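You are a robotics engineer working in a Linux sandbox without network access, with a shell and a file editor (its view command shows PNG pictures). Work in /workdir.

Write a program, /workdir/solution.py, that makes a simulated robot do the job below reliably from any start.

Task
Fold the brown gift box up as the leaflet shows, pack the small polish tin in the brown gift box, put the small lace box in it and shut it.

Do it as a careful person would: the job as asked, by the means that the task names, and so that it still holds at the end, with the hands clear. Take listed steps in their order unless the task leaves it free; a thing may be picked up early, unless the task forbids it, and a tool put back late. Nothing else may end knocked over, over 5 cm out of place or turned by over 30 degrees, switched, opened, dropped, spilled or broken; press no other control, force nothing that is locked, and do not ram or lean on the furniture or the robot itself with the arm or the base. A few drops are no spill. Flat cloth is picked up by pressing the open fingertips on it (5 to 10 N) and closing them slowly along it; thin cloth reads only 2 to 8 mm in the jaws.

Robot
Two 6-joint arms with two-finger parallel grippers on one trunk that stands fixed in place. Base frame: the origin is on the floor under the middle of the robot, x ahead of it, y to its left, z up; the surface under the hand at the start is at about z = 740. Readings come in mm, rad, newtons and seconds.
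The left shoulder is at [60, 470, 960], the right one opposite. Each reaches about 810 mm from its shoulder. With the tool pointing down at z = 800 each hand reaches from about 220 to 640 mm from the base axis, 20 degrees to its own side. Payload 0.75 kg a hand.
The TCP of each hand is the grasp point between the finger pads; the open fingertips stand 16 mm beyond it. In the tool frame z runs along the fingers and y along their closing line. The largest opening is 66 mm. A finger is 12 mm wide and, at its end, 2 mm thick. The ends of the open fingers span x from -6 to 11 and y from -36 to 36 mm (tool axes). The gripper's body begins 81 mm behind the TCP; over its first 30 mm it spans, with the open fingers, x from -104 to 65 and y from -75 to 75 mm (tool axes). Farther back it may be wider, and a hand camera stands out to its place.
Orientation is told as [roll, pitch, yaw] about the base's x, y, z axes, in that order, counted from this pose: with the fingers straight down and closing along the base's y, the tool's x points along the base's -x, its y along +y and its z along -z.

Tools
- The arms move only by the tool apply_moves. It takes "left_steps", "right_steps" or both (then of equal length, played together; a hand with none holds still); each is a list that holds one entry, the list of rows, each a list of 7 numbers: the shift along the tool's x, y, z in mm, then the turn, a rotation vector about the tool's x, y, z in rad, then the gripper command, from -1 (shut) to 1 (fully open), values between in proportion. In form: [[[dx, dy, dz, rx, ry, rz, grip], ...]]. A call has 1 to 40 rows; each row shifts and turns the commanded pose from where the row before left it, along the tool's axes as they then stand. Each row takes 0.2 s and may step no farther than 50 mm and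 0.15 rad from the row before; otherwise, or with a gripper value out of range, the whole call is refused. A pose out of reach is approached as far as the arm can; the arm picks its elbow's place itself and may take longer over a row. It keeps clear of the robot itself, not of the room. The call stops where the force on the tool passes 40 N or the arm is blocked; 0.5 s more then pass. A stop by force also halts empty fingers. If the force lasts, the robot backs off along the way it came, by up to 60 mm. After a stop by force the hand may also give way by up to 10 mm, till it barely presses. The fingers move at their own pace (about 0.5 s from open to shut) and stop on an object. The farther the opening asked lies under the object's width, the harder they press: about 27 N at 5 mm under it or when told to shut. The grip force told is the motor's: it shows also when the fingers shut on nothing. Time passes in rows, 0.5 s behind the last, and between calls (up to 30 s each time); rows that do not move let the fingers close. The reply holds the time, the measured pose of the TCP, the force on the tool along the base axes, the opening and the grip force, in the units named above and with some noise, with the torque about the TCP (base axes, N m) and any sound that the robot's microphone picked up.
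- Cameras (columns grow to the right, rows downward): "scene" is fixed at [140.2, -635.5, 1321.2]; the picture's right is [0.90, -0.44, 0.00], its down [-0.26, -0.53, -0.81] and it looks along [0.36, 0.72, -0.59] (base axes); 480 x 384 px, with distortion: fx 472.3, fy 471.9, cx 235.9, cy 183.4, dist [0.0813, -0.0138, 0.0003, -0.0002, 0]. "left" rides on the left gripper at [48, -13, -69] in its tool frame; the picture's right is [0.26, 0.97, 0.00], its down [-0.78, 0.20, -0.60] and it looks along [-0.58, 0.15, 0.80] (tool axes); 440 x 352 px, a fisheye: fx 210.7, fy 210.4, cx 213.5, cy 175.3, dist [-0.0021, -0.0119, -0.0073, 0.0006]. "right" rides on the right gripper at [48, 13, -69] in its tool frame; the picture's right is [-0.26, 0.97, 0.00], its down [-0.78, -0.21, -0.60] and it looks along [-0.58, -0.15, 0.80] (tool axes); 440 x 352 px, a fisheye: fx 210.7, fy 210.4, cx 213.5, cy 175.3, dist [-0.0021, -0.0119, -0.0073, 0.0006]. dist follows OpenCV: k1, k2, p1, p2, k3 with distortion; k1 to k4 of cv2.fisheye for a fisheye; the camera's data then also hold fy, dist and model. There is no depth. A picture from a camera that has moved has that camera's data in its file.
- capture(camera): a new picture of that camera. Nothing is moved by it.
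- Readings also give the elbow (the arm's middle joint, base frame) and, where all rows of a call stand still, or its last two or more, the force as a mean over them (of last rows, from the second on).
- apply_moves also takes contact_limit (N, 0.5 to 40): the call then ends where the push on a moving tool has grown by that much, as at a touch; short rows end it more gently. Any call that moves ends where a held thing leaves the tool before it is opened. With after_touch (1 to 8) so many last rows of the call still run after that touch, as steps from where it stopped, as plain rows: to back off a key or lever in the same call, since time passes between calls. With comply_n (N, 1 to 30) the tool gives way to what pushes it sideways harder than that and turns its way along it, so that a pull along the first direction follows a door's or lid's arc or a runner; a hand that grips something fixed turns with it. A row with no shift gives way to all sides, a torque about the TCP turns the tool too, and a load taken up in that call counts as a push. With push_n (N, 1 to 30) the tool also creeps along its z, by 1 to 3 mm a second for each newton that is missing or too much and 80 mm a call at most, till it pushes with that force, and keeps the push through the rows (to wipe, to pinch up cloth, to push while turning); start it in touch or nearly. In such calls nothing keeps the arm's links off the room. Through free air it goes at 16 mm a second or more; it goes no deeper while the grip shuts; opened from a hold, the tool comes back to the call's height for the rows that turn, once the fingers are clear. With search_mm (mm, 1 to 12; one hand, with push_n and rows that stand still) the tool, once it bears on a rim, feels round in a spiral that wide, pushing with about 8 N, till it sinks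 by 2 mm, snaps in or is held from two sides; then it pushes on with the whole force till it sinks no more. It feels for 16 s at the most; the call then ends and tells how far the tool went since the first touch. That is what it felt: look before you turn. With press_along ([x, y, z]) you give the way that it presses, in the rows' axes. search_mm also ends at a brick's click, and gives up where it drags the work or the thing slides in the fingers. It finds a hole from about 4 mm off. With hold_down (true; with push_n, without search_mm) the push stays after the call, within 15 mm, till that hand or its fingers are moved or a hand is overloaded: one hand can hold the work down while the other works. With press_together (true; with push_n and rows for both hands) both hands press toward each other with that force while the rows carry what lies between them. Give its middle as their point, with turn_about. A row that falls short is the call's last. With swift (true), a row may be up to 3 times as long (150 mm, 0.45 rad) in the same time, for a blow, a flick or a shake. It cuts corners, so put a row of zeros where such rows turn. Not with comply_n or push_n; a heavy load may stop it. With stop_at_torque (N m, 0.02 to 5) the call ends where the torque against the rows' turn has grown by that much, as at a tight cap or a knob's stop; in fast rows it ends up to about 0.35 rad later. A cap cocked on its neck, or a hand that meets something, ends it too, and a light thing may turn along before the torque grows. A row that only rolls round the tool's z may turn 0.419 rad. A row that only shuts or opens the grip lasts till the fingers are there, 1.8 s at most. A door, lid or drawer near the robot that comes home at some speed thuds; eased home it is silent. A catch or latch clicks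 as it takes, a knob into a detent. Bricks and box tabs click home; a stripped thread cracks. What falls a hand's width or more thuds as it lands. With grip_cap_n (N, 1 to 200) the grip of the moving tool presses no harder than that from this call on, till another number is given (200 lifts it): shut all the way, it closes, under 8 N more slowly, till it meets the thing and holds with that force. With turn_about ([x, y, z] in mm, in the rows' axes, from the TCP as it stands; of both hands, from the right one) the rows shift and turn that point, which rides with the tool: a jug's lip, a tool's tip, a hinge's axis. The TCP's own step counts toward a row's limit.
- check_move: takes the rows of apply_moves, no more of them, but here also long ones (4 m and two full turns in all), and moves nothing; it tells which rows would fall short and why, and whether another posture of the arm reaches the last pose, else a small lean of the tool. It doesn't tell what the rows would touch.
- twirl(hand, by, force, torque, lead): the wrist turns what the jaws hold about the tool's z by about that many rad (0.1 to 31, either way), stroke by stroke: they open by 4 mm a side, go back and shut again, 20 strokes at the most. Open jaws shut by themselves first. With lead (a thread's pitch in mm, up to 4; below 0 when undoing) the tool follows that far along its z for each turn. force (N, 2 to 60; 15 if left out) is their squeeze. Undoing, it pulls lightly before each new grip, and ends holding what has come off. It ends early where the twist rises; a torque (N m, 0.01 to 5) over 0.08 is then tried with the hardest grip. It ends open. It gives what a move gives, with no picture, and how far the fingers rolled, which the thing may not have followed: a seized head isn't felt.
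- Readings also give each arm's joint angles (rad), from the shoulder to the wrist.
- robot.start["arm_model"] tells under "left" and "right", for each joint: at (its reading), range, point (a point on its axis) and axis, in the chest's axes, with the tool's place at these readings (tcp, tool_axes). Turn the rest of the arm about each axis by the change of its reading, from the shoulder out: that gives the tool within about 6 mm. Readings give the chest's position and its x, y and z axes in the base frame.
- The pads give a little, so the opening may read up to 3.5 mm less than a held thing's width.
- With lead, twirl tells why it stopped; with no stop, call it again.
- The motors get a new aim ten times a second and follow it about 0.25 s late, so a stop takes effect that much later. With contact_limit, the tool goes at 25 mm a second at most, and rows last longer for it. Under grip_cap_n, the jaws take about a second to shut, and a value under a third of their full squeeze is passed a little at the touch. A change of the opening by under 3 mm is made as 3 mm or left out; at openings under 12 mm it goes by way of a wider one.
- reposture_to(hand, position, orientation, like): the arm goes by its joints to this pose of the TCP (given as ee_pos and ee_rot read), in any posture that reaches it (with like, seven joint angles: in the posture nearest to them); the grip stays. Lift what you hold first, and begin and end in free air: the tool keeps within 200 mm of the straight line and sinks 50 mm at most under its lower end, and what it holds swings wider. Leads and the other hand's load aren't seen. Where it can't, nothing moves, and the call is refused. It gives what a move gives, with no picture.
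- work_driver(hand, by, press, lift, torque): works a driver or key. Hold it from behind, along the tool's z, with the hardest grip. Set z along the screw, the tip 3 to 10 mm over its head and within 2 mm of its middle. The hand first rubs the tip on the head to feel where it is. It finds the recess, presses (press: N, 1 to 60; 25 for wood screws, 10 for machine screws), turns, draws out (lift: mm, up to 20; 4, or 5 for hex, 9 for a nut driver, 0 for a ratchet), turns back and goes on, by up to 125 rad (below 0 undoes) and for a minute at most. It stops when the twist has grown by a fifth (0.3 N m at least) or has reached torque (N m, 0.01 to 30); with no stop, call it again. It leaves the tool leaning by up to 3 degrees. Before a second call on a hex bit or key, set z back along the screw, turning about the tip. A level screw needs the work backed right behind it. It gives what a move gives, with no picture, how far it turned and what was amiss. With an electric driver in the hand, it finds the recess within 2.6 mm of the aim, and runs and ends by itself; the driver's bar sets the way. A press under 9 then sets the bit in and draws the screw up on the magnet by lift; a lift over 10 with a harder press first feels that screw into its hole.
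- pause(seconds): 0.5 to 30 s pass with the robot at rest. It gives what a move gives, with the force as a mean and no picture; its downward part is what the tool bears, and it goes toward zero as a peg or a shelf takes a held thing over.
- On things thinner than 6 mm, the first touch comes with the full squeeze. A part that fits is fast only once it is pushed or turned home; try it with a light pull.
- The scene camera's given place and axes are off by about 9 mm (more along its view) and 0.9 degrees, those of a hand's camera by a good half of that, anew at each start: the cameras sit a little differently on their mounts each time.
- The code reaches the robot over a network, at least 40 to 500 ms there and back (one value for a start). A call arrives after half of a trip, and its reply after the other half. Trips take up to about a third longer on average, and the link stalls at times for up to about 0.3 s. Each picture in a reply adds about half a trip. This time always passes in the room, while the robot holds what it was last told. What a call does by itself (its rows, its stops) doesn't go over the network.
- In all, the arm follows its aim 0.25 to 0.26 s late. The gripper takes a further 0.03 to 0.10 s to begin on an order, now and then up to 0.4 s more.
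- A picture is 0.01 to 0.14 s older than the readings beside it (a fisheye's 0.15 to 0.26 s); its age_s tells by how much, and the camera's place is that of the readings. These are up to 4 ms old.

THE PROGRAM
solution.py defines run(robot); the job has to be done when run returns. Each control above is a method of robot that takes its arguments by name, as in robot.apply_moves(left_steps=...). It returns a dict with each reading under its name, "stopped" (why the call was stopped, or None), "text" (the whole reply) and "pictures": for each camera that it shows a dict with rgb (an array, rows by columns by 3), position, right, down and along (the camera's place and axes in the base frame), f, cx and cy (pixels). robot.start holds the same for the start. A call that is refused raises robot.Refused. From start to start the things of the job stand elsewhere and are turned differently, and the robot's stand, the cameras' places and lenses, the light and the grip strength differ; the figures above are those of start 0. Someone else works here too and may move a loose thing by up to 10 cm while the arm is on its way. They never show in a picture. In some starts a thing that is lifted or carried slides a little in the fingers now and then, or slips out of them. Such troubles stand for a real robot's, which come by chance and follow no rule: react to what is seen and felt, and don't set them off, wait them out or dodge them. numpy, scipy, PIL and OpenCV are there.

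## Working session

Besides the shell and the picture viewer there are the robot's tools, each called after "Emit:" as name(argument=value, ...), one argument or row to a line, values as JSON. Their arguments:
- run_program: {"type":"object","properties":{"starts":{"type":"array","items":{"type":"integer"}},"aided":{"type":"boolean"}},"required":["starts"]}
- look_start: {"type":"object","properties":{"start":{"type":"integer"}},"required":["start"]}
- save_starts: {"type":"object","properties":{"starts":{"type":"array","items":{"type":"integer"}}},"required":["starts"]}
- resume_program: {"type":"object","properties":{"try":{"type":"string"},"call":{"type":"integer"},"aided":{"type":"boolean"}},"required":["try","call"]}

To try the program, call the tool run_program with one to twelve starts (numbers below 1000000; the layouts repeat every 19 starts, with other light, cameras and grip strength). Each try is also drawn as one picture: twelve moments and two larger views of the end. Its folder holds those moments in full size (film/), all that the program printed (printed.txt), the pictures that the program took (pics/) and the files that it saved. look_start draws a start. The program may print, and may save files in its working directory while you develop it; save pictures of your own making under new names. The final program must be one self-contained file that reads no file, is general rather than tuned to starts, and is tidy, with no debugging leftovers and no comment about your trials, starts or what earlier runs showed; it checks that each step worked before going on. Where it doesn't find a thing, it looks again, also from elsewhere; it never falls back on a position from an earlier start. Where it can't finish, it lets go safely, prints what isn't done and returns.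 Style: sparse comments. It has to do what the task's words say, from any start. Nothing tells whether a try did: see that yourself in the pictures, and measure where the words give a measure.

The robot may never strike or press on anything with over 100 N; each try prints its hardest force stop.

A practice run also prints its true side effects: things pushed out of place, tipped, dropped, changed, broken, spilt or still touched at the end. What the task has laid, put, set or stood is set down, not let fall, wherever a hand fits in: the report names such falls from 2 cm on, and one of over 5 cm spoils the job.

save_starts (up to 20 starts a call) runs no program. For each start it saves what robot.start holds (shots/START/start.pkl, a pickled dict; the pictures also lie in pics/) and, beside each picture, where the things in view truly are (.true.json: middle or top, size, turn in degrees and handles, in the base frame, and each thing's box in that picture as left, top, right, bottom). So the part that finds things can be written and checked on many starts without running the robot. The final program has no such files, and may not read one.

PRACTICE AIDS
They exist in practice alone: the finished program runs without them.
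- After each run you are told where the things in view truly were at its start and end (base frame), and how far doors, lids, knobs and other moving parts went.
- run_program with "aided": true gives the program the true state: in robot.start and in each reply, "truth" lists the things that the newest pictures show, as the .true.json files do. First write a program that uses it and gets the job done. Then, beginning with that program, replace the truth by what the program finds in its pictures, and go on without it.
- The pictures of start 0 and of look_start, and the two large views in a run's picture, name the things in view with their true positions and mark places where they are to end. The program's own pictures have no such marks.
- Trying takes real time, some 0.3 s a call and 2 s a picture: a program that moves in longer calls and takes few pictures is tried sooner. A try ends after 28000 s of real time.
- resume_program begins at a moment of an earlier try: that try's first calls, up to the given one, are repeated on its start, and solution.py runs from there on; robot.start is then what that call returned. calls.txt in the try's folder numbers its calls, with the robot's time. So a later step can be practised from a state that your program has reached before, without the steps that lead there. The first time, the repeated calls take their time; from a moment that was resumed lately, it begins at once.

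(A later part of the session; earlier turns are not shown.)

```bash
cd /workdir && sed -n 1,340p src/d_see.py
```

```text
SPACING = 5.


def edge_samples():
    """Points along each panel's outline: panel, place, direction, and the crease they lie on, if any."""
    rows = []
    for k, (name, (_, at, axes, line)) in enumerate(PANELS.items()):
        for a, b in zip(line, np.roll(line, -1, 0)):
            length = norm(b - a)
            if length < 9:
                continue
            along = (b - a) / length
            out = np.cross(along, UP) * np.sign(np.cross(along, UP) @ (a - line.mean(0)))
            hinges = [i for i, (child, (parent, at, axes, _)) in enumerate(PANELS.items()) if parent and name in (child, parent)
                      and max(abs((a - at) @ axes[:, 1]), abs((b - at) @ axes[:, 1])) < .5]
            for t in np.linspace(3, length - 3, max(2, int(length / SPACING))):
                rows.append((k, a + along * t, along, out, hinges[0] if hinges else 0))
    return [np.array(column) for column in zip(*rows)]


OWNER, SPOT, ALONG, OUTWARD, HINGE = edge_samples()
FACES = [(line[:, :2], np.cross(np.roll(line, -1, 0) - line, UP)[:, :2]) for *_, line in PANELS.values()]
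FACES = [(n, (n * a).sum(1)) for a, n in ((a, n / norm(n, axis=1)[:, None] * np.sign((n * (a - a.mean(0))).sum(1))[:, None]) for a, n in FACES)]


def stacked(box):
    return [np.array(column) for column in zip(*box.frames().values())]


def seen_edges(box, eye):
    """The panels' edges that show from this place: panel, point and direction in the flat blank's frame."""
    Rs, ts = stacked(box)
    eyes = np.einsum('kji,kj->ki', Rs, eye - ts)
    side = np.sign(eyes[OWNER, 2])
    bend = np.tan(rad(np.clip([0] + [box[k] for k in CREASES], -100, 100)) / 2)[HINGE]
    face = SPOT + CARD / 2 * side[:, None] * (UP - OUTWARD * bend[:, None])
    sight = eyes[OWNER] - SPOT
    sight /= norm(sight, axis=1)[:, None]
    cut = (HINGE == 0) & ((sight * OUTWARD).sum(1) > .45)
    keep = (HINGE == 0) | (abs(bend) > .25)
    index = np.r_[np.flatnonzero(keep), np.flatnonzero(cut)]
    spots = np.r_[face[keep], (SPOT - CARD / 2 * side[:, None] * UP)[cut]]
    world = np.einsum('nij,nj->ni', Rs[OWNER[index]], spots) + ts[OWNER[index]]
    shows = world[:, 2] > TABLE + 1
    for k, (normals, limits) in enumerate(FACES):
        local = (world - ts[k]) @ Rs[k]
        ray = eyes[k] - local
        share = (np.sign(eyes[k, 2]) * CARD * .3 - local[:, 2]) / np.where(abs(ray[:, 2]) < 1e-6, 1e-6, ray[:, 2])
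        hit = (local + share[:, None] * ray)[:, :2]
        shows &= ~((share > 0) & (share < 1) & (hit @ normals.T < limits + .3).all(1) & (OWNER[index] != k))
    return OWNER[index][shows], spots[shows], ALONG[index][shows]


def blur(image, sigma):
    return cv2.GaussianBlur(image, (0, 0), sigma)


def sample(image, u):
    """An image's values at complex pixel places, nought outside."""
    flat = u.reshape(-1, u.shape[-1])
    values = cv2.remap(image, flat.real.astype(np.float32), flat.imag.astype(np.float32), cv2.INTER_LINEAR)
    return values.reshape(u.shape + image.shape[2:])


class View:
    """A picture and where it was taken from. Pixel places are complex numbers."""

    def __init__(self, picture):
        self.picture, self.rgb = picture, blur(np.asarray(picture['rgb'], np.float32), .6)
        u, _, vt = np.linalg.svd(np.column_stack([picture[k] for k in ('right', 'down', 'along')]))
        self.R, self.p = u @ vt, np.array(picture['position'], float)
        red, green, blue = np.moveaxis(self.rgb, -1, 0)
        dark = cv2.morphologyEx(np.uint8((abs(red - blue) < 22 + 18 * (blue > red)) & (green < 100)), cv2.MORPH_OPEN, np.ones((4, 4)))
        labels = cv2.connectedComponents(dark)[1]
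        self.robot = cv2.dilate(dark * np.isin(labels, np.r_[labels[0], labels[-1], labels[:, 0], labels[:, -1]]), np.ones((5, 5))) > 0
        self.clear = np.float32(cv2.dilate(dark, np.ones((7, 7))) == 0)
        log = np.log(self.rgb + 30)
        self.light, self.hue = log @ np.float32([.3, .5, .2]), blur(log @ np.float32([-1, 2, -1]), .9)
        self.yellow = log[..., 1] - log[..., 2]
        tensor = sum((cv2.Scharr(c, -1, 1, 0) + 1j * cv2.Scharr(c, -1, 0, 1)) ** 2 for c in (self.light / 32, self.hue / 14))
        size = np.sqrt(abs(tensor))
        tensor *= self.clear * 2 / (size + blur(size, 2.5) + .02) ** 2
        self.edges = {0: np.dstack([tensor.real, tensor.imag]).astype(np.float32)}

    def project(self, points, pose=None):
        c, d = self.picture, self.picture['dist']
        R, p = pose or (self.R, self.p)
        x, y, z = np.moveaxis(np.float32((points - p) @ R) if np.size(points) > 3e4 else (points - p) @ R, -1, 0)
        r = np.sqrt(x * x + y * y) + 1e-9
        if c['model'] == 'fisheye':
            t, last = np.minimum(np.arctan2(r, z), 1.5), d[2] + d[3]
        else:
            t, last = np.minimum(r / np.maximum(z, 1e-3), 1.4), d[4]
        scale = t * (1 + t * t * (float(d[0]) + t * t * (float(d[1]) + t * t * float(last)))) / r
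        return c['cx'] + c['f'] * x * scale + 1j * (c['cy'] + c['fy'] * y * scale)

    def response(self, u, along, sigma):
        """How much of an edge that runs this way there is at these pixels: about 1 at the most."""
        if sigma not in self.edges:
            self.edges[sigma] = (blur(self.edges[0], sigma) - blur(self.edges[0], 3 * sigma)) * np.hypot(1, sigma) * 1.7
        across = -(along / (abs(along) + 1e-9)) ** 2
        values = sample(self.edges[sigma], u)
        return values[..., 0] * across.real + values[..., 1] * across.imag

    def support(self, points, steps, sigma, shifts=None):
        """The length in pixels of these edges that the picture bears out, less a share of all that it could."""
        u = self.project(points)
        along = self.project(points + steps) - u
        if shifts is not None:
            u = self.project(points + shifts[:, None])
        return (self.response(u, along, sigma) - .1 * sample(self.clear, u)) @ np.minimum(abs(along), 6)

    def match(self, points, steps, reach):
        """For each edge point its normal, the nearest edge in the picture along that, and a weight."""
        u = self.project(points)
        along = self.project(points + steps) - u
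        normal, s = 1j * along / (abs(along) + 1e-9), np.arange(-reach - .5, reach + .6, .5)
        profile = self.response(u[:, None] + normal[:, None] * s, along[:, None], 0)
        a, b, c = profile[:, :-2], profile[:, 1:-1], profile[:, 2:]
        merit = np.where((b >= a) & (b > c), b, 0) * np.exp(-.7 * (s[1:-1] / reach) ** 2)
        i, k = np.arange(len(u)), merit.argmax(1)
        offset = s[k + 1] + .25 * (a - c)[i, k] / np.minimum((a - 2 * b + c)[i, k], -1e-6)
        weight = np.clip(merit[i, k] * 2 - .2, 0, 1) * np.minimum(abs(along) / 4, 1)
        return normal, u + normal * np.where(weight > 0, offset, 0), weight


def solve(errors, x, prior, spread, weight, scale, rounds=3):
    """Robust least squares on pixel errors, with each unknown drawn toward its prior."""
    for _ in range(rounds):
        e = errors(x)
        J = np.stack([(errors(x + step) - e) * 100 for step in np.diag(np.minimum(spread, 5) / 100)], 1)
        J *= spread / np.minimum(spread, 5)
        w = weight / (1 + (e / scale) ** 2) ** 1.5 / (scale + 1) ** 2
        x = x - spread * np.linalg.solve(J.T @ (J * w[:, None]) + np.eye(len(x)), J.T @ (w * e) + (x - prior) / spread)
    return x


def placed(box, edges):
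    owner, spots, along = edges
    Rs, ts = stacked(box)
    return np.einsum('nij,nj->ni', Rs[owner], spots) + ts[owner], np.einsum('nij,nj->ni', Rs[owner], along) * SPACING


def outline(box, view):
    return placed(box, seen_edges(box, view.p))


def support(views, box, sigma):
    return sum(view.support(*outline(box, view), sigma) for view in views)


def slide(views, box, reach, swing, step):
    """The places on the table, within reach and swing of the box's own, that the pictures bear out best."""
    shifts = grid(*[np.arange(-reach, reach + 1, step)] * 2, [0])
    turns = np.arange(-swing, swing + .1, step * .4)
    centre, scores = box.at([0, 0, 0]), 0
    for view in views:
        points, steps = [a[::int(step / 2)] for a in outline(box, view)]
        scores += np.array([view.support((points - centre) @ S.T + centre, steps @ S.T, step * .4, shifts)
                            for S in turn(2, rad(turns))]) if len(points) else np.zeros((len(turns), len(shifts)))
    found = []
    for _ in range(4):
        i, k = np.unravel_index(scores.argmax(), scores.shape)
        found.append(box.but({'x': box['x'] + shifts[k, 0], 'y': box['y'] + shifts[k, 1], 'yaw': box['yaw'] + turns[i]}))
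        scores[np.ix_(abs(turns - turns[i]) < step * 1.3, norm(shifts - shifts[k], axis=1) < step * 3)] = -np.inf
    return found


def refine(views, box, prior, spread, reaches=(5, 3, 2)):
    keys = list(spread)
    for reach in reaches:
        edges = [seen_edges(box, view.p) for view in views]
        matches = [view.match(*placed(box, e), reach) for view, e in zip(views, edges)]
        normal, target, weight = map(np.concatenate, zip(*matches))

        def errors(x):
            Rs, ts = stacked(box.but(dict(zip(keys, x))))
            u = [view.project(np.einsum('nij,nj->ni', Rs[owner], spots) + ts[owner]) for view, (owner, spots, _) in zip(views, edges)]
            return ((np.concatenate(u) - target) / normal).real

        x = solve(errors, *(np.array([b[k] for k in keys], float) for b in (box, prior, spread)), weight, reach * .35, 2)
        box = box.but(dict(zip(keys, x)))
    return box


def agreement(views, box):
    """Of the edges that should show: the share that does, and their length in pixels."""
    found = length = 1e-3
    for view in views:
        points, steps = outline(box, view)
        u = view.project(points)
        share = np.minimum(abs(view.project(points + steps) - u), 6) * sample(view.clear, u)
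        _, target, weight = view.match(points, steps, 2)
        found, length = found + share @ ((weight > .1) & (abs(target - u) < 1.5)), length + share.sum()
    return found / length, length


def track(views, prior, loose, reach=24, swing=8):
    """The box as the pictures show it; loose gives the range of each angle that may have changed much."""
    spread = {'x': 50, 'y': 50, 'yaw': 20, 'z': .2, 'rock': .2, 'roll': .2, **{k: 3 for k in CREASES}, **{k: 30 for k in loose}}

    def merit(box, sigma=1):
        return support(views, box, sigma) - sum(min(abs(box[k] - prior[k]) * .7, 20) for k in loose)

    def best_of(boxes, reaches):
        return max((refine(views, box, prior, spread, reaches) for box in boxes), key=merit)

    box = best_of(slide(views, prior, reach, swing, 4 if reach < 40 else 8), (4, 2) if reach < 40 else (7, 4, 2))
    for _ in range(3):
        before = merit(box)
        for name, (low, high) in loose.items():
            angles = np.arange(low, high + 1, 3 if name in CREASES else 1)
            scores = np.r_[-np.inf, [merit(box.but({name: a}), 1.5) for a in angles], -np.inf]
            peaks = [i for i in np.argsort(-scores[1:-1]) if scores[i + 1] >= max(scores[i], scores[i + 2])]
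            box = max(box, best_of([box.but({name: angles[i]}) for i in peaks[:3]], (3, 2)), key=merit)
        box = max(box, best_of(slide(views, box, 6, 1.6, 2)[:2], (2, 2)), key=merit)
        if merit(box) < before + 8:
            break
    return refine(views, box, prior, spread, (2,))


def aligned(view, edges, reaches):
    """The camera pose at which the picture fits these edges, with its support."""
    R, p, x = view.R, view.p, np.zeros(6)
    points, steps = edges
    pivot = points.mean(0)

    def pose(x):
        return from_vec(x[3:]) @ R, pivot + from_vec(x[3:]) @ (p - pivot) + x[:3]

    for reach in reaches:
        view.R, view.p = pose(x)
        normal, target, weight = view.match(points, steps, reach)
        x = solve(lambda x: ((view.project(points, pose(x)) - target) / normal).real, x, 0 * x,
                  np.repeat([20, .04], 3), weight, reach * .35)
    view.R, view.p = pose(x)
    score = view.support(points, steps, 1)
    view.R, view.p = R, p
    return score, pose(x)


CELL = 5
MIDDLE = np.array([400, 0, TABLE])
FLOOR_PLAN = grid(range(100, 1000, CELL), range(-750, 750, CELL), [TABLE + CARD]).reshape(180, 300, 3)


def find_blank(view):
    """The flat blank anywhere on the table, or None. The view's pose is made to fit it."""
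    u = view.project(FLOOR_PLAN)
    seen = sample(view.clear, u)
    cardlike = sample(np.clip(view.hue, -.12, .12) / .06 + view.yellow / .25 + view.light / .6, u)
    cardlike -= np.median(cardlike[seen > .5])
    guesses = []
    for yaw in range(0, 360, 6):
        shape = np.zeros((141, 141), np.float32)
        for *_, line in PANELS.values():
            cv2.fillPoly(shape, [np.int32(np.round(line @ turn(2, rad(yaw)).T / CELL + 70))[:, 1::-1]], 1)
        near = blur(shape, 5)
        sums = [[cv2.filter2D(seen * cardlike ** k, -1, kernel / kernel.sum(), borderType=cv2.BORDER_CONSTANT) for k in range(3)]
                for kernel in (shape * (1.3 - near), near * (1 - shape))]
        (inner, spread), (outer, _) = [(b / (a + .02), c / (a + .02) - (b / (a + .02)) ** 2) for a, b, c in sums]
        merit = (inner - outer) / np.sqrt(abs(spread) + .2) * np.sqrt(abs(sums[0][0] * sums[1][0]))
        k = np.unravel_index(merit.argmax(), merit.shape)
        guesses.append((merit[k], Box(*FLOOR_PLAN[k][:2], yaw)))
    results = []
    for _, box in sorted(guesses, key=lambda guess: -guess[0])[:8]:
        results.append((*aligned(view, outline(box, view), (18, 12, 8, 5, 3, 2)), box))
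    view.score, (view.R, view.p), box = max(results, key=lambda result: result[0])
    return box if view.score > 70 and agreement([view], box)[0] > .7 else None


def on_board(flat):
    return np.c_[flat[:, 0], .45 * flat[:, 1] - 96, .89 * flat[:, 1]]


def find_leaflet(views, near, reach=480):
    """Blocks that cover the white board which leans on its stand near this place."""
    rim = np.r_[grid((-210, 210), range(30, 290, 48)), grid(range(-180, 181, 60), (0, 297))]
    outward = np.r_[grid((-1, 1), np.zeros(6)), grid(np.zeros(7), (-1, 1))]
    whites = [np.dstack([blur(view.rgb[..., 2], 1) / np.percentile(view.rgb[..., 2], 99.5), view.clear]) for view in views]
    yaws = np.arange(0, 360, 6)
    for reach, step, margin in ((reach, 24, 18), (30, 5, 7)):
        places = near + grid(*[np.arange(-reach, reach + 1, step)] * 2, [0])
        points = on_board(np.r_[rim - margin * outward, rim + margin * outward])
        scores = np.zeros((len(yaws), len(places)))
        for (i, S), (view, white) in itertools.product(enumerate(turn(2, rad(yaws))), zip(views, whites)):
            inner, outer = np.split(sample(white, view.project(points @ S.T + places[:, None])), 2, 1)
            contrast = np.clip(inner[..., 0] - outer[..., 0], -.1, .25) + np.minimum(inner[..., 0] - .7, 0)
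            scores[i] += (contrast * inner[..., 1] * outer[..., 1]).mean(1)
        i, k = np.unravel_index((scores * np.exp(-norm(places - near, axis=1) / 900)).argmax(), scores.shape)
        near, S, yaws = places[k], turn(2, rad(yaws[i])), yaws[i] + np.arange(-6, 7)
    if scores.max() < .05:
        return []
    return [block((-212, -98, 0), (212, 98, 12), S, near), block((-212, 0, 0), (212, 98, 180), S, near),
            block((-212, 0, 0), (212, 40, 300), S @ turn(0, -rad(27)), near - 98 * S[:, 1])]


def find_rims(views, box, leaflet):
    """The table's near edge and its end, each as outward normal and offset."""
    places = box.at([0, 0, 0]) + grid(*[np.arange(-480, 481, 4)] * 2, [0]).reshape(241, 241, 3)
    slope, count = 0, 1
    for view in views:
        u = view.project(places)
        seen = cv2.erode(sample(view.clear, u), np.ones((3, 3))) * (norm(places - view.p, axis=-1) < 650)
        slope += np.clip(np.gradient(sample(view.yellow - view.hue, u)), -.04, .04) * seen
        count += seen
    slope *= (distance_to(box.blocks(), places) > 8) * (distance_to(leaflet, places) > 30) / count
    normals = turn(2, rad(np.arange(360)))[:, :, 0]
    lines = np.array([np.bincount(np.int32((places - places[120, 120]) @ n / 4 + 200.5).ravel(),
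                                  -(slope[0] * n[0] + slope[1] * n[1]).ravel(), 400)[215:300] for n in normals])
    near = (lines.max(1) * (normals[:, 0] < -.3)).argmax()
    end = max((near + 90) % 360, near - 90, key=lambda i: lines[i].max())
    return [(normals[i], normals[i] @ places[120, 120] + 60 + 4 * lines[i].argmax()) for i in (near, end) if lines[i].max() > .8]


def inside(rims, points):
    return np.min([limit - points @ normal for normal, limit in rims] + [999 + 0 * points[..., 0]], 0)


def onto_table(rims, points, margin):
    for normal, limit in rims:
        points = points - np.maximum(points @ normal - limit + margin, 0)[..., None] * normal
    return points


def find_clutter(views, known, rims):
    """Blocks that cover the other things on the table: the patches that look unlike the bare top around them."""
    top = (inside(rims, FLOOR_PLAN) > 15) & (distance_to(known, FLOOR_PLAN) > 45)
    contrasts = []
    for view in views:
        u = view.project(FLOOR_PLAN)
        seen = np.dstack([top & (sample(np.float32(~view.robot), u) > .99) & (norm(FLOOR_PLAN - view.p, axis=-1) < 750)] * 3)
        colour = np.log(sample(view.rgb, u) + 30)
        contrasts.append(np.ma.masked_where(~seen, colour - blur(colour * seen, 9) / (blur(np.float32(seen), 9) + 1e-6)))
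    contrast = np.ma.median(np.ma.stack(contrasts), 0).filled(0)
    odd = np.uint8((abs(contrast.mean(-1)) > .25) | (contrast.std(-1) > .1))
    points = FLOOR_PLAN[(cv2.morphologyEx(odd, cv2.MORPH_OPEN, np.ones((3, 3))) > 0) & (norm(FLOOR_PLAN - MIDDLE, axis=-1) < 490)]
    tiles = points[:, :2] // 100 @ (1, 100)
```

```bash
cd /workdir && sed -n 341,650p src/d_see.py
```

```text
    return [block(points[tiles == k].min(0) - 12, points[tiles == k].max(0) + (12, 12, 62)) for k in np.unique(tiles)]


ROUND = turn(2, rad(np.arange(0, 180, 20)))[:, :, 0]
# Half of each thing's rim, the normals there, and its height.
# Half the outline, its normals, the height, and how unlike the thing a pixel is by its red less its blue.
SHAPES = {'tin': (27 * ROUND, ROUND, 19., (-90, -40, 0, 12, 36, 100), (2, 0, 0, 1.1, 2.2, 3.5)),
          'lace box': (np.r_[grid([37.5], (-14, 0, 14), [0]), grid(range(-30, 31, 12), [21], [0])], np.eye(3)[[0] * 3 + [1] * 6],
                       18., (-60, 0, 30), (-1.7, 0, .67))}


def ringed(view, places):
    """Support for the pale ring that is printed on the tin's lid, and on no jar's."""
    inner, ring, outer = (sample(view.light, view.project(places[:, None] + radius * np.r_[ROUND, -ROUND] + 19 * UP))
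                          for radius in (18.5, 21.7, 25.2))
    return np.tanh(8 * (ring - np.maximum(inner, outer))).mean(1)


def find_thing(views, name, near, reach, blocks, rims, ruled_out=()):
    """The middle of the foot of the tin or the lace box, its axes, and each picture's support for them."""
    rim, outward, height, warmths, values = SHAPES[name]
    rim, outward = np.r_[rim, -rim], np.r_[outward, -outward]
    masks = [np.float32(np.where(view.robot, np.nan, np.interp(view.rgb[..., 0] - view.rgb[..., 2], warmths, values))) for view in views]

    def rate(middle, reach, step, yaws):
        places = middle + grid(*[np.arange(-reach, reach + 1, step)] * 2, [0])
        allowed = np.min([inside(rims, places)] + [norm(places - p, axis=1) - 40 for p in ruled_out], 0)
        places = places[allowed >= min(allowed.max(), -step)]
        scores = np.zeros((len(yaws), len(places), len(views)))
        for k, view in enumerate(views):
            margin = np.clip(norm(view.p - middle) / 55, step + 2, 9)
            for i, S in enumerate(turn(2, rad(yaws))):
                normals = outward @ S.T
                points = places[:, None] + rim @ S.T + ((view.p - places) @ normals.T < 27)[..., None] * height * UP
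                inner, outer = (sample(masks[k], view.project(points + m * normals)) for m in (-margin, margin))
                scores[i, :, k] = np.minimum(*np.split(np.tanh(np.nan_to_num(outer - inner)), 2, 1)).mean(1)
            if name == 'tin' and step == 1:
                scores[0, :, k] = np.maximum(.7 * scores[0, :, k], ringed(view, places))
            scores[:, :, k] *= distance_to(blocks, places + (view.p - places) * np.linspace(.02, .8, 8)[:, None, None]).min(0) > 18
        return places, scores, (np.maximum(scores, 0) ** 3).sum(2) / (1 + norm(places - near, axis=1) / 500)

    yaws = np.arange(0, 1 if name == 'tin' else 180, 20)
    rough, _, promise = rate(near, reach, 7, yaws)
    found = []
    while len(found) < 8 and not any(scores.max() > .8 for *_, scores in found):
        i, k = np.unravel_index(promise.argmax(), promise.shape)
        promise[:, norm(rough - rough[k], axis=1) < 15] = -1
        fine = yaws[i] + np.arange(-15, 16, 1.5) if len(yaws) > 1 else yaws
        places, scores, merit = rate(rough[k], 8, 1, fine)
        i, k = np.unravel_index(merit.argmax(), merit.shape)
        found.append((places[k], turn(2, rad(fine[i])), scores[i, norm(places - places[k], axis=1) < 5].max(0)))
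    return max(found, key=lambda item: item[2].max())


def carried(view, box, to_box):
    """Moves a view along with the box that it was fitted to."""
    S = to_box.axes() @ box.axes().T
    view.R, view.p = S @ view.R, S @ (view.p - box.at([0, 0, 0])) + to_box.at([0, 0, 0])
    return view


class Seer(Mover):
    def __init__(self, robot):
        super().__init__(robot)
        self.box, self.mount, self.errors = None, {}, {h: np.zeros(12) for h in HANDS}
        for hand, arm in self.arm.items():
            view, (p, R) = View(robot.start['pictures'][hand]), arm.pose(arm.q)
            self.mount[hand] = R.T @ view.R, R.T @ (view.p - p)

    def camera(self, hand, q, errors):
        """A hand camera's true pose; errors are the joints' offsets and the mount's shift and turn."""
        p, R = self.arm[hand].pose(q + errors[:6])
        return R @ from_vec(errors[9:]) @ self.mount[hand][0], p + R @ (self.mount[hand][1] + errors[6:9])

    def view(self, camera, picture=None):
        view = View(picture or self.robot.capture(camera=camera)['pictures'][camera])
        view.camera = camera
        if camera in HANDS:
            R = view.R @ self.mount[camera][0].T
            view.q = self.arm[camera].solve(view.p - R @ self.mount[camera][1], R)[0]
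            view.R, view.p = self.camera(camera, view.q, self.errors[camera])
        return view

    def survey(self):
        """Finds the blank and the leaflet roughly, if need be from other places high above the table."""
        views = [self.view(*item) for item in self.robot.start['pictures'].items()]
        for hand, arm in self.arm.items():
            self.anchor(hand)
        for heading in (30, 0, 60, -30, None):
            found = [(view, box) for view in views for box in [find_blank(view)] if box]
            if found and max(view.score for view, _ in found) > 110 or heading is None:
                break
            for hand, side in zip(HANDS, (-1, 1)):
                p = self.arm[hand].shoulder + turn(2, rad(side * heading)) @ [340, 0, 110]
                self.travel(hand, p, aim(side * heading, 10), WIDE, [block((0, -900, 0), (900, 900, 1020))])
            views = [self.view(camera) for camera in ('scene', *HANDS)]
        if not found:
            raise Trouble('the flat box is nowhere to be seen')
        self.box = max(found, key=lambda item: item[0].score)[1]
        self.leaflet = find_leaflet([carried(view, box, self.box) for view, box in found], self.box.at([0, 0, 0]))

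    def vantages(self, hand, count, seed):
        """Poses as unlike each other as may be, from which the hand's camera sees the blank."""
        arm, target = self.arm[hand], self.box.at([0, 50, 0])
        heading = deg(np.arctan2(*(target - arm.shoulder)[1::-1]))
        c = np.random.default_rng(seed).uniform((-40, -15, -35, -100, 230), (40, 40, 35, 100, 360), (3000, 5))
        Rs = aim(heading + c[:, 0], *c[:, 1:4].T)
        Rm, pm = self.mount[hand]
        sight = Rs @ Rm @ unit([0, -.3, 1])
        ps = target - sight * c[:, 4:] - Rs @ pm
        q, spare = arm.solve(ps, Rs)[:2]
        room = clearance(arm.balls(ps, Rs, WIDE), self.fixtures(), self.balls_of(OTHER[hand]), 0)
        good = np.flatnonzero((spare > 25) & (room > 60) & (ps[:, 2] > TABLE + 120) & (sight[:, 2] < -.66) & (abs(q[:, 3]) < 1.1))
        if len(good) < count:
            raise Trouble(f'the {hand} hand cannot get a look at the box')
        q = q[good] * (4, 2, 2, 1.5, 1.5, .6)
        chosen = [norm(q - q.mean(0), axis=1).argmax()]
        while len(chosen) < count:
            chosen.append(norm(q[:, None] - q[chosen], axis=2).min(1).argmax())
        return [(ps[good[i]], Rs[good[i]]) for i in sorted(chosen, key=lambda i: q[i, 5])]

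    def calibrate(self, seed):
        """Learns both arms' joint offsets and camera mounts from pictures of the flat blank."""
        views, below = [], [block((0, -900, 0), (900, 900, TABLE + 90))]
        for hand in HANDS:
            for p, R in self.vantages(hand, 8, seed):
                try:
                    self.travel(hand, p, R, WIDE, below, rest=2)
                except Trouble as why:
                    self.note('VANTAGE', why)  # dev
                    self.anchor(hand)
                    continue
                view = self.view(hand)
                box = find_blank(view)
                if box:
                    views.append(carried(view, box, self.box))
            self.stand_by(hand, below)
        views = self.adjust(views)
        self.home(*HANDS)
        return views

    def adjust(self, views):
        keys = ['x', 'y', 'yaw', *CREASES]
        spread = np.r_[50, 50, 10, [.7] * len(CREASES), np.tile([.01, .01, .01, .035, .035, .06] + [5] * 3 + [.008] * 3, 2)]
        x = prior = np.r_[[self.box[k] for k in keys], np.zeros(24)]
        for scales in ((30, 10, 3, 1), (1, .6)):
            edges = [seen_edges(self.box, view.p) for view in views]
            normal, target, weight = map(np.concatenate, zip(*[view.match(*placed(self.box, e), 2) for view, e in zip(views, edges)]))

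            def errors(x):
                self.box, self.errors = self.box.but(dict(zip(keys, x))), dict(zip(HANDS, np.split(x[len(keys):], 2)))
                (Rs, ts), u = stacked(self.box), []
                for view, (owner, spots, _) in zip(views, edges):
                    view.R, view.p = self.camera(view.camera, view.q, self.errors[view.camera])
                    u.append(view.project(np.einsum('nij,nj->ni', Rs[owner], spots) + ts[owner]))
                return ((np.concatenate(u) - target) / normal).real

            for scale in scales:
                x = solve(errors, x, prior, spread, weight * .3, scale)
            errors(x)
        for hand in HANDS:
            self.arm[hand].offset = self.errors[hand][:6]
        return [view for view in views if agreement([view], self.box)[0] > .7]

    def get_bearings(self):
        """Calibrates the arms and finds the blank, the leaflet, the table's edges and the things to pack."""
        self.survey()
        for seed in range(3):
            views = self.calibrate(seed)
            self.note('calibrated', len(views), *[(deg(e[:6]), e[6:9]) for e in self.errors.values()])  # dev
            if min(sum(view.camera == h for view in views) for h in HANDS) >= 6:
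                break
            self.look()
        else:
            raise Trouble('the pictures of the flat box do not agree')
        self.margin = 13
        self.leaflet = find_leaflet(views, self.leaflet[0][1] * [1, 1, 0] + TABLE * UP, 72) if self.leaflet else \
            find_leaflet(views, self.box.at([0, 0, 0]))
        self.rims = find_rims(views, self.box, self.leaflet)
        self.locate('lace box', self.box.at([0, 0, 0]), views)
        self.locate('tin', self.things['lace box'][0], views)
        self.clutter = find_clutter(views, self.box.blocks() + self.fixtures(), self.rims)
        self.note('scene', self.leaflet and self.leaflet[0][1], [round(float(r[1])) for r in self.rims], len(self.clutter))  # dev

    def peer(self, target, distance, unlike=()):
        """A picture from above a place, by the hand that gets there best and from a new side."""
        def plan(hand):
            heading = deg(np.arctan2(*(target - self.arm[hand].shoulder)[1::-1]))
            c = grid((0, 25, -25), range(-20, 41, 10), (0, 20, -20), (0, 40, 90))
            Rs, (Rm, pm) = aim(heading + c[:, 0], c[:, 1], c[:, 2]), self.mount[hand]
            sight = Rs @ Rm @ unit([0, -.4, 1])
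            ps = target - sight * (distance + c[:, 3:]) - Rs @ pm
            liking = abs(c[:, 0]) / 25 + 12 * (1 + sight[:, 2]) + c[:, 3] / 40 + sum(3 * (sight @ other > .95) for other in unlike)
            i, cost = self.choose(hand, ps[:, None], Rs, WIDE, liking, self.box.blocks(), self.balls_of(OTHER[hand]))
            return dict(p=ps[i], R=Rs[i], cost=cost + norm(ps[i] - self.arm[hand].shoulder) / 200)

        hand, best = self.cheapest(plan)
        self.travel(hand, best['p'], best['R'], WIDE, self.box.blocks(), rest=2)
        return self.view(hand)

    @staticmethod
    def cheapest(planner, *options):
        """The hand whose plan costs less, and that plan."""
        plans = []
        for hand, *choice in itertools.product(HANDS, *options):
            with contextlib.suppress(Blocked):
                plans.append((hand, planner(hand, *choice)))
        if not plans:
            raise Blocked('neither hand gets there')
        return min(plans, key=lambda item: item[1]['cost'])

    def locate(self, name, near, views=()):
        """Looks over the table, nearest places first, till one picture is beyond doubt or two from different sides agree."""
        views, checked = list(views), []
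        targets = sorted(grid((330, 480), range(-630, 451, 180), [TABLE]), key=lambda p: norm(p - near))
        targets = [p for p in [near, *targets] if inside(self.rims, p) > -60]
        while len(checked) < 12:
            place, S, scores = near, None, np.zeros(1)
            if views:
                ruled_out = [p for p in checked if sum(norm(p - other) < 30 for other in checked) > 1]
                place, S, scores = find_thing(views, name, near, 420, self.leaflet + self.box.blocks(['base']), self.rims, ruled_out)
                self.note('locate', name, place, np.sort(scores)[-3:].round(2).tolist())  # dev
            sights = [unit(place - view.p) for view, score in zip(views, scores) if score > .5]
            plain = any(score > .8 and norm(place - view.p) < 400 for view, score in zip(views, scores))
            if plain or np.sum(scores > .72) > 1 and any(a @ b < .97 for a in sights for b in sights):
                self.things[name] = self.grounded(place), S
                return
            with contextlib.suppress(Blocked):
                if scores.max() > (.55 if targets else .3):
                    checked.append(place)
                    views.append(self.peer(place, 240, sights))
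                elif targets:
                    near = targets.pop(0)
                    views.append(self.peer(near, 290))
                else:
                    break
        raise Trouble(f'the {name} is nowhere to be seen')

    def grounded(self, places):
        local = (places - self.box.at([0, 0, 0])) @ self.box.axes()
        return places * [1, 1, 0] + (TABLE + CARD * (abs(local[..., :2]) < (86, 66)).all(-1))[..., None] * UP

    def home(self, *hands, aside=0):
        """The hands go to where their cameras see the box; one that is hemmed in waits for the other."""
        centre, queue = self.box.at([0, 30, 0]), list(hands)
        for turns, hand in enumerate(queue):
            span = (centre - self.arm[hand].shoulder) * [1, 1, 0]
            c = grid(np.array([0, 12, -12, 24, -24]) + aside * np.sign(span[1]), (22, 32), (0, 40, 80, 130), (0, 50))
            Rs = aim(deg(np.arctan2(span[1], span[0])) + c[:, 0], c[:, 1])
            ps = centre + Rs[:, :, 1] @ turn(2, rad(90)).T * (170 + c[:, 2:3]) + (220 + c[:, 3:]) * UP
            liking = abs(c[:, 0] - c[0, 0]) / 12 + (c[:, 1] - 22) / 8 + c[:, 2] / 30 + c[:, 3] / 40
            try:
                i, _ = self.choose(hand, ps[:, None], Rs, WIDE, liking, self.box.blocks(), self.balls_of(OTHER[hand]))
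                self.travel(hand, ps[i], Rs[i], WIDE, self.box.blocks(), rest=1)
            except Blocked:
                if turns or len(hands) < 2:
                    raise
                queue.append(hand)

    def fit(self, views, guesses, loose, *wide):
        box = max((track(views, guess, loose, *wide) for guess in guesses),
                  key=lambda box: support(views, box, 1) - sum(min(abs(box[k] - self.box[k]) * .7, 10) for k in loose))
        self.note('fit', len(views), wide, '%.2f %d' % agreement(views, box), support(views, box, 1).round(), box=box)  # dev
        return box, agreement(views, box)[0]

    def look(self, loose=None, others=()):
        """Finds the box again. In doubt, the hands look from other sides too, and the search is widened."""
        loose, guesses = loose or {}, [self.box, *others]
        views = [self.view(h) for h in HANDS]
        box, share = self.fit(views, guesses, loose)
        if share < .62:
            box, share = max((box, share), self.fit(views, guesses, loose, 120, 36), key=lambda item: item[1])
        if share < .62 or any(abs(box[k] - self.box[k]) > 14 for k in loose if 'ear' not in k or self.box[k] > 45):
            self.box = box if share > .62 else self.box
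            for hand in HANDS:
                with contextlib.suppress(Blocked):
                    self.home(hand, aside=-50)
                    views.append(self.view(hand))
                    self.home(hand)
            box, share = self.fit(views, [box, *guesses], loose)
            if share < .58:
                box, share = self.fit(views, [box, *guesses], {**{k: (box[k] - 40, box[k] + 40) for k in CREASES}, **loose}, 160, 60)
        if share < .5:
            raise Trouble('the box is not to be made out')
        self.box = box

    def glance(self, *hands, loose=None):
        """Finds the box from where the hands are, where it should be or else farther off."""
        views = [self.view(hand) for hand in hands]
        box, share = self.fit(views, [self.box], loose or {})
        if share < .55:
            box, share = max((box, share), self.fit(views, [self.box], loose or {}, 120, 36), key=lambda item: item[1])
        if share < .5:
            raise Trouble('the box is not where it was')
        self.box = box

    def likeliest(self, hand, boxes):
        view = self.view(hand)
        scores = [support([view], box, 3) for box in boxes]
        self.note('scores', round(max(scores)), box=boxes[np.argmax(scores)])  # dev
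        return boxes[np.argmax(scores)]

    def drift(self, hand, point, loose=None):
        """How far a point of the box has just been dragged, as far as this hand's camera can tell."""
        box, share = self.fit([self.view(hand)], [self.box], loose or {})
        moved = box.at(point) - self.box.at(point)
        if share < .6 or norm(moved) > 20:
            return 0 * UP
        self.box = box
        return moved
```

```bash
cd /workdir && sed -n 1,320p src/e_fold.py
```

```text
PRESS, SPAN = 12., 295
STANCES = grid(range(-180, 180, 20), (5, 15, 25, 35, 45), range(-180, 180, 45))
SHUT_HEIGHT = 51.5
PUSHED_EDGES = {0: (-134, 49), 90: (0, -167), 180: (134, 49), 260: (40, 277), 270: (0, 277), 280: (-40, 277)}
ROLLED = {'front wall': 90, 'wall top': 90, 'inner wall': 90}


def family(name):
    """A panel with all that hang on it."""
    return [name] + [k for child in CREASES if PANELS[child][0] == name for k in family(child)]


def slope_of(box):
    """The lid's angle from the table behind it: 180 when shut."""
    return box['back wall'] + box['lid']


def standoff(Rs, outward, normal, up):
    """How far a pad's tip stays from a face that the finger's last millimetres touch; outward is from its mate."""
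    corners = np.array([(x, y, -u) for u in (0, up) for x in (-5 - .35 * u, 5 + .3 * u) for y in (.09 * u, 2 + .43 * u)])
    n = np.einsum('...ji,...j->...i', Rs, normal)
    n[..., 1] *= np.sign(np.einsum('...j,...j', Rs[..., 1], outward))
    return CARD / 2 - (n @ corners.T).min(-1)


def against(way, force, share=1.):
    """Waypoints for the hand that holds the box down: it leans against the other's pushes."""
    return [to(force=-force * UP - share * push * [1, 1, 0]) for *_, push in way]


class Folder(Seer):
    # How many force stops in a row there have been; the fingers then drag less on the table.
    strain = 0

    def crease_frame(self, name):
        """Axes along the crease, outward and up, and its middle on the table."""
        _, at, axes, _ = PANELS[name]
        return self.box.axes() @ axes, self.box.at(at)

    def swung(self, name, angles):
        """A panel and all that hang on it, as blocks, at other angles."""
        return self.box.but(angles).blocks(set(PANELS) - set(family(name)))

    def plan_press(self, hand, spots, blocks, balls, height=CARD, order=.05, edge=8):
        """Where and how the shut fingers can press the card at one of the spots, given on the flat blank."""
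        spots = self.box.at([(x, y, height) for x, y in spots])
        spots = spots[inside(self.rims, spots) > edge]
        Rs = aim(STANCES[:, 0], STANCES[:, 1], 0, STANCES[:, 2])
        liking = np.tile(STANCES[:, 1] / 60, len(spots)) + np.repeat(np.arange(len(spots)) * order, len(Rs))
        low = 5 * abs(Rs[:, 2, 0]) + 2 * abs(Rs[:, 2, 1])
        p = (spots[:, None] + low[:, None] * UP).reshape(-1, 3)
        Rs = np.tile(Rs, (len(spots), 1, 1))
        i, cost = self.choose(hand, np.stack([p, p + 50 * UP, hover(p, Rs)], 1), Rs, 0., liking, blocks, balls, span=SPAN)
        return p[i], Rs[i], cost

    def press(self, hand, p, R, force=PRESS, slow=14, exact=False):
        self.travel(hand, hover(p, R), R, 0., self.box.blocks())
        self.move({hand: [to(p + 50 * UP), to(p + slow * UP)]}, 15, exact=exact)
        self.move({hand: [to(p), to(force=-force * UP)]}, 5, rest=1)

    def feel_table(self, hand, p):
        """How far from p the tip meets the table; the card is too thin to go by the pictures alone."""
        self.move({hand: to(p - UP, force=-6 * UP)}, 3, rest=2)
        off = self.arm[hand].tip()[0][2] - p[2]
        self.note('table', round(off, 1))  # dev
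        return np.clip(off, -4.5, 5.5) * UP

    def scoops(self, name, tilts, places):
        """Tool axes with one pad facing the crease, and that finger's tip from the tips' middle at full width."""
        axes, _ = self.crease_frame(name)
        c = grid((0,), tilts, range(-48, 49, 8), (-90, 90), places)
        Rs = axes @ aim(c[:, 0] - 90, c[:, 1], c[:, 2], c[:, 3])
        finger = Rs[:, :, 1] * np.sign(Rs[:, :, 1] @ axes[:, 1])[:, None]
        return c, Rs, finger

    @staticmethod
    def under(length, angle, tilt):
        """Where the tip is, outward and up from the crease, with the panel on it at this angle."""
        t, ramp = rad(angle), rad(85 - tilt)
        slope = np.maximum(t, ramp)
        depth = np.interp(angle, (40, 100), (20, 11))
        out = length * np.cos(t) - depth * np.cos(slope) + CARD / 2 * np.sin(t)
        return out, np.maximum(2, length * np.sin(t) - depth * np.sin(slope) + CARD / 2 * (1 - np.cos(t)))

    def flat_under(self, name):
        """The box as it stands while the panel's parent is pressed to the table."""
        if PANELS[name][0] == 'lid':
            return self.box.but({'rock': max(self.box['lid'] - 6, 0), 'lid': max(self.box['lid'] - 6, 0)})
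        return self.box.but({'rock': 0})

    def plan_crease(self, hand, name, top, dwell):
        """The folding hand's tool axes and path, and the holding hand's poses."""
        parent, at, local, _ = PANELS[name]
        rocking = parent == 'base' and self.box[name] < 18 and self.box['rock'] < 3
        raised, flat = self.flat_under('lid flap') if rocking else self.box, self.flat_under(name)
        length = 101 if name == 'front wall' else length_of(name)
        axes, origin = self.crease_frame(name)
        places = (0, -30, 30, -50 * np.sign(local[1, 0])) if 'side' in name else (0, -15, 10) if 'wing' in name else (0, -25, 25)
        c, Rs, finger = self.scoops(name, (30, 36, 42, 48), places)
        drop = 5 * abs(Rs[:, 2, 0])

        def middle(out, up, width=WIDE):
            return origin + np.stack([c[:, 4], out + 0 * drop, up + drop], -1) @ axes.T - finger * width / 2

        edge = raised.on(name, at + np.c_[c[:, 4], c[:, 4] * 0 + length, c[:, 4] * 0] @ local.T)
        edge = (edge - origin) @ axes
        gap = -finger[:, 2] * WIDE
        entry = np.maximum(edge[:, 2] - np.minimum(gap * .6, 20), 2 + 1.5 * self.strain)
        inward = (edge[:, 2] - entry - 3) * np.tan(rad(c[:, 1] + 5))
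        outside = middle(edge[:, 1] + 14, entry)
        way = np.stack([hover(outside, Rs), outside + 50 * UP, outside, middle(edge[:, 1] - inward, entry)], 1)
        angles = np.linspace(25, top, int(top / 10))
        widths = np.interp(angles, (70, 130), (WIDE, 24))
        arc = np.stack([middle(*self.under(length, t, c[:, 1]), w) for t, w in zip(angles, widths)], 1)
        liking = ((c[:, 1] - 44) / 9) ** 2 + abs(c[:, 2]) / 60 + np.maximum(0, 22 - edge[:, 2]) / 6 + 9 * (gap < 19)
        blocks = flat.blocks(family(name)) + raised.blocks(family(name) + ['base', parent])
        i, cost = self.choose(hand, np.concatenate([way, arc[:, ::-3]], 1), Rs, np.r_[[WIDE] * 4, widths[::-3]], liking, blocks, span=SPAN)

        swept = self.arm[hand].balls(arc[i, ::-2], Rs[i], widths[::-2])
        blocks = flat.blocks([parent]) + [b for t in (60, 100, 140, top) if t <= top for b in self.swung(name, {**flat.v, name: t})]
        spots = [(at + local @ (a, -d, 0))[:2] for d in (47, 67, 87, 107) for a in (0, 30, -30, 52, -52)]
        spots = [(x, y) for x, y in spots if parent == 'base' or abs(x) < 60 and 150 < y < 205]
        *hold, more = self.plan_press(OTHER[hand], spots, blocks, swept, **({} if parent == 'base' else dict(order=.15, edge=50)))
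        rocker = None
        if rocking:
            spots = [(x, y) for y in (165, 145, 190) for x in (0, 35, -35, 65, -65)]
            rocker = self.plan_press(OTHER[hand], spots, raised.blocks(['lid']), self.arm[hand].balls(way[i], Rs[i], WIDE))[:2]
        return dict(name=name, top=top, dwell=dwell, R=Rs[i], way=way[i], arc=list(zip(arc[i], widths, angles)),
                    hold=hold, rocker=rocker, wedged=hand, cost=cost + more)

    def crease(self, hand, plan):
        """Gets a finger under the panel and folds it over while the other hand holds its parent down."""
        other, name, rocker, lid = OTHER[hand], plan['name'], plan['rocker'], self.box['lid']
        if rocker:
            # Pressing the raised lid flat tips the base up, which lets the finger in.
            self.press(other, *rocker, 4, 40)
            self.box = self.flat_under('lid flap')
            self.glance(hand, loose={'rock': (0, 24), 'lid': (0, 24)})
            if self.box['rock'] < 4:
                raise Trouble('the base does not tip up')
            plan = self.plan_crease(hand, name, plan['top'], plan['dwell'])
        way = plan['way']
        self.travel(hand, way[0], plan['R'], WIDE, self.box.blocks())
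        self.move({hand: [to(way[1]), to(way[2])]}, 12, exact=True)
        self.move({hand: to(way[3])}, 6)
        if rocker:
            self.rise(other)
            self.box = self.box.but({'rock': 0, 'lid': lid})
        hold = PRESS if PANELS[name][0] == 'base' else 16
        self.press(other, *plan['hold'], hold, 35)
        self.note('held')  # dev
        axes, begin, moved = self.crease_frame(name)[0], self.box[name], 0
        if 'wing' in name:
            self.box = self.flat_under(name).but({name: max(begin, 20)})
            moved = self.drift(hand, PANELS[name][1], {'rock': (4, 20), 'lid': (4, 20)})
        ahead = [to(p + moved, None, w, np.interp(t, (115, 150), (2, 5)) * axes @ [0, -np.sin(rad(t)), np.cos(rad(t))])
                 for p, w, t in plan['arc'] if t > begin - 10]
        for k in range(0, len(ahead), 3):
            self.move({hand: ahead[k:k + 3], other: against(ahead[k:k + 3], hold, .6)}, 7)
        self.note('top')  # dev
        if plan['dwell']:
            self.pause(plan['dwell'])
        stays = max(.55 * plan['top'] - 4, begin)
        back = [to(p + moved, None, w, np.zeros(3)) for p, w, t in plan['arc'] if t > stays - 30][::-1]
        self.move({hand: back + [to(back[-1][0] + 6 * axes[:, 1])], other: to(force=-hold * UP)}, 9)
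        self.rise(hand)
        self.rise(other)

    def plan_lift(self, hand, place):
        """One pad bears on the far edge of the lid's flap and carries it up by friction."""
        axes, origin = self.crease_frame('lid')
        c, Rs, finger = self.scoops('lid', (12, 18), (place,))
        drop = 5 * abs(Rs[:, 2, 0])
        reach = length_of('lid') + length_of('lid flap')

        def middle(radius, t):
            at = np.stack([c[:, 4], radius * np.cos(t) + 0 * drop, radius * np.sin(t) + drop], -1)
            return origin + at @ axes.T - finger * WIDE / 2

        angles = rad(np.r_[self.box['lid'] * (self.box['lid'] > 3) + np.array([0, 5]), 20, 30, 40, 48, 55])
        outside = middle(reach + 9, angles[0])
        ways = np.stack([hover(outside, Rs), outside + 15 * UP, outside] + [middle(reach - .5, t) for t in angles]
                        + [middle(reach + 30, angles[-1])], 1)
        liking = abs(c[:, 1] - 12) / 60 + abs(c[:, 2]) / 15 + abs(c[:, 4]) / 100
        i, cost = self.choose(hand, ways, Rs, WIDE, liking, [], span=SPAN)
        blocks = self.box.but({'lid': 60}).blocks(['back wall', 'base'])
        swept = self.arm[hand].balls(ways[i, 2:], Rs[i], WIDE)
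        spots = [(place + x, y) for x in (0, 25, -25) for y in (88, 45, 0)]
        *hold, more = self.plan_press(OTHER[hand], spots, blocks, swept, order=.2)
        pushes = [-7 * axes @ [0, np.cos(t), np.sin(t)] for t in angles]
        return dict(R=Rs[i], way=ways[i], pushes=pushes, hold=hold, cost=cost + more)

    def lift_lid(self, hand, plan):
        """Bends the lid's crease till it keeps an angle: that makes the lid a handle and a lever."""
        other, pushes = OTHER[hand], plan['pushes']
        self.press(other, *plan['hold'], 18)
        self.travel(hand, plan['way'][0], plan['R'], WIDE, self.box.blocks(), rest=2)
        way = plan['way'] + self.drift(hand, PANELS['lid flap'][1])
        self.move({hand: to(way[1])}, exact=True)
        way, drag = way + self.feel_table(hand, way[2]) + (.6 * self.strain - .5) * UP, (1.5 * self.strain - 3) * UP
        self.move({hand: [to(way[2], force=drag), to(way[3], force=pushes[0] + drag)]}, 3, rest=1)
        self.note('touch', (self.box.axes().T @ (self.arm[hand].tip()[0] - way[3])).round(1))  # dev
        self.move({hand: [to(p, force=push) for p, push in zip(way[4:], pushes[1:])]}, 7)
        self.note('top')  # dev
        self.move({hand: [to(force=np.zeros(3)), to(way[-1])]}, 10)
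        self.rise(other)

    def plan_push(self, hand, azimuth, distance):
        """The fingertips bear on a straight edge of the flat blank, in line with its weight; spread ones steer it best."""
        axes = self.box.axes() @ turn(2, rad(azimuth))
        c = np.r_[grid([0], range(-40, 41, 10), (0, 180), (WIDE, 44)), grid(range(0, 360, 30), (20, 32, 44), range(0, 360, 90), [0])]
        Rs = axes @ aim(c[:, 0], c[:, 1], 0, c[:, 2])
        ahead, low = axes[:, 0], 5 * abs(Rs[:, 2, :1]) + 2 * abs(Rs[:, 2, 1:2])
        p = self.box.at([*PUSHED_EDGES[azimuth], 0]) - 5 * ahead + low * UP
        ways = np.stack([hover(p - 12 * ahead, Rs), p - 12 * ahead + 15 * UP, p - 12 * ahead, p + distance / 2 * ahead,
                         p + distance * ahead, hover(p + (distance - 8) * ahead, Rs)], 1)
        liking = np.where(azimuth % 90 * c[:, 3], np.inf, abs(c[:, 1]) / 30 + (WIDE - c[:, 3]) / 60)
        i, cost = self.choose(hand, ways, Rs, c[:, 3:], liking, [], jump=1, span=SPAN)
        x, y, _ = self.box.at([0, 0, 0]) + distance * ahead
        return dict(way=ways[i], R=Rs[i], width=c[i, 3], ahead=ahead, after={'x': x, 'y': y}, cost=cost)

    def push(self, hand, plan):
        way, ahead = plan['way'], plan['ahead']
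        self.make_way(hand, way, [plan['R']] * len(way), WIDE, self.box.blocks())
        self.travel(hand, way[0], plan['R'], plan['width'], self.box.blocks())
        self.move({hand: to(way[1])}, exact=True)
        way = way + self.feel_table(hand, way[2])
        self.move({hand: [to(way[2], force=-2 * UP), to(way[4], force=-2 * UP + 2 * ahead)]}, 6, rest=2)
        self.note('pushed')  # dev
        self.move({hand: to(way[4] - 8 * ahead, force=np.zeros(3))}, 4)
        self.rise(hand)

    def handles(self):
        """Where the blank can be gripped: panel, tool axes, liking, the way in and the lift."""
        found = []
        if self.box['lid flap'] < 40:
            c, Rs, _ = self.scoops('lid flap', (36, 44, 52), (0, 25, -25, 45, -45))
            out = self.box.axes()[:, 1]
            p = self.box.on('lid flap', np.c_[c[:, 4], c[:, 4] * 0 + 260, c[:, 4] * 0])
            liking = 1 + abs(c[:, 1] - 46) / 15 + abs(c[:, 2]) / 40 + abs(c[:, 4]) / 100
            found.append(('lid', Rs, liking, [p + 70 * UP + 14 * out, p + 25 * UP + 14 * out, p], 25 * UP - 12 * out))
        for name in ('left side', 'right side', 'front wall'):
            if self.box[name] > 65 and (name != 'front wall' or self.box['inner wall'] > 80):
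                axes, origin = self.crease_frame(name)
                c, Rs, _ = self.scoops(name, (0, 10, -10), (0, 22, -22))
                off = -3.3 if name == 'front wall' else 28 / np.tan(rad(self.box[name]))
                p = origin + np.c_[c[:, 4], c[:, 4] * 0 + off, c[:, 4] * 0 + 28] @ axes.T
                liking = abs(c[:, 1]) / 10 + abs(c[:, 2]) / 40 + abs(c[:, 4]) / 60
                found.append((name, Rs, liking, [p + 70 * UP, p + 32 * UP, p], 3 * UP))
        return found

    def plan_shift(self, hand, route):
        """A grip and a way that slide the box through these places."""
        start, plans = self.box.at([0, 0, 0]), []
        for name, Rs, liking, way, lift in self.handles():
            stages = [(self.box, p) for p in way] + [(box, way[-1] + lift) for box in route] + [(route[-1], p) for p in way[::-1]]
            spins = [box.axes() @ self.box.axes().T for box, _ in stages]
            ways = np.stack([(p - start) @ S.T + box.at([0, 0, 0]) for (box, p), S in zip(stages, spins)], 1)
            Rs = np.stack([S @ Rs for S in spins], 1)
            own = self.box.blocks(family(name) + ['base'] if name == 'lid' else [name, 'wall top', 'inner wall'])
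            liking = liking + np.where(clearance(self.arm[hand].balls(way[-1], Rs[:, 0], 36.), own) > 0, 0, np.inf)
            with contextlib.suppress(Blocked):
                i, cost = self.choose(hand, ways, Rs, 36., liking, [], jump=.7)
                widths = [40] * 3 + [0] * (len(route) + 1) + [36] * 2
                plans.append(dict(way=[to(*w) for w in zip(ways[i], Rs[i], widths)], bends={'lid flap': 10} if name == 'lid' else {}, cost=cost))
        if not plans:
            raise Blocked('nowhere to grip the box')
        return min(plans, key=lambda plan: plan['cost'])

    def shift(self, hand, plan):
        """Takes a raised panel by its faces and slides the box to a new place."""
        way = plan['way']
        self.make_way(hand, [w[0] for w in way], [w[1] for w in way], 36., self.box.blocks())
        self.travel(hand, *way[0][:3], self.box.blocks())
        self.move({hand: way[1:3]}, 10)
        self.move({hand: [to(width=0), way[3]]}, 5, rest=3)
        self.move({hand: way[4:-2] + [to(width=36)]}, 6, rest=1)
        self.move({hand: way[-2:]}, 8)

    def plan_ear(self, hand, name):
        """The jaws take the ear by its faces and twist it about its crease."""
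        side, at = PANELS[name][:2]
        sx, sy = np.sign(at[:2])
        c = grid((0, -10, 10, -18, 18), (0, 180))
        grips = aim(90 * sy, -c[:, 0], 0, c[:, 1])
        angles = np.linspace(self.box[name], 155, 14)
        axes = self.box.axes() @ turn(1, rad(2 * sx)) @ turn(2, rad(angles) * sx * sy)
        way = self.box.at([sx * 86.6, sy * 63, 0]) + axes @ [0, sy * 35, 31]
        way, Rs = np.tile(np.r_[way[:1] + [90 * UP, 35 * UP], way], (len(c), 1, 1)), axes[np.r_[0, 0, :14]] @ grips[:, None]
        widths = np.r_[30, 30, 30, 0 * angles[1:]]
        i, cost = self.choose(hand, way, Rs, widths, abs(c[:, 0]) / 20, self.box.blocks(family(side)), jump=1)
        swept = self.arm[hand].balls(way[i, ::2], Rs[i, ::2], widths[::2])
        spots = [(sx * x, -sy * y) for y in (45, 20, 92) for x in (30, 0, -35)]
        blocks = self.box.blocks(['base', 'back wall', 'front wall']) + self.swung(name, {name: 100})
        *hold, more = self.plan_press(OTHER[hand], spots, blocks, swept)
        return dict(way=[to(*w) for w in zip(way[i], Rs[i], widths)], angles=angles, hold=hold, cost=cost + more)

    def fold_ear(self, hand, plan):
        way = plan['way']
        self.press(OTHER[hand], *plan['hold'], force=8)
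        self.travel(hand, *way[0][:3], self.box.blocks())
        self.move({hand: way[1:3]}, 10)
        self.grip(hand, 0)
        self.move({hand: way[3:]}, 10)
        self.note('top')  # dev
        self.pause(12)
        back = [w for w, t in zip(way[2:], plan['angles']) if t > 84][::-1]
        self.move({hand: back + [to(width=24)]}, 10, rest=2)
        self.rise(hand)
        self.rise(OTHER[hand])

    def plan_roll(self, hand, place):
        """The inner finger carries the inner wall over and down, till both pinch the double wall."""
        axes = self.box.axes()
        inward = axes[:, 1]
        c = grid((24, 16), range(-48, 49, 8), (-90, 90), (place,))
        wall, bent = self.box['front wall'], np.clip(self.box['wall top'] + self.box['inner wall'], 4, 100)
        knots = np.array([(wall - 14, bent), (86, bent), (86, 80), (90, 130), (90, 156)] if bent < 40 else
```

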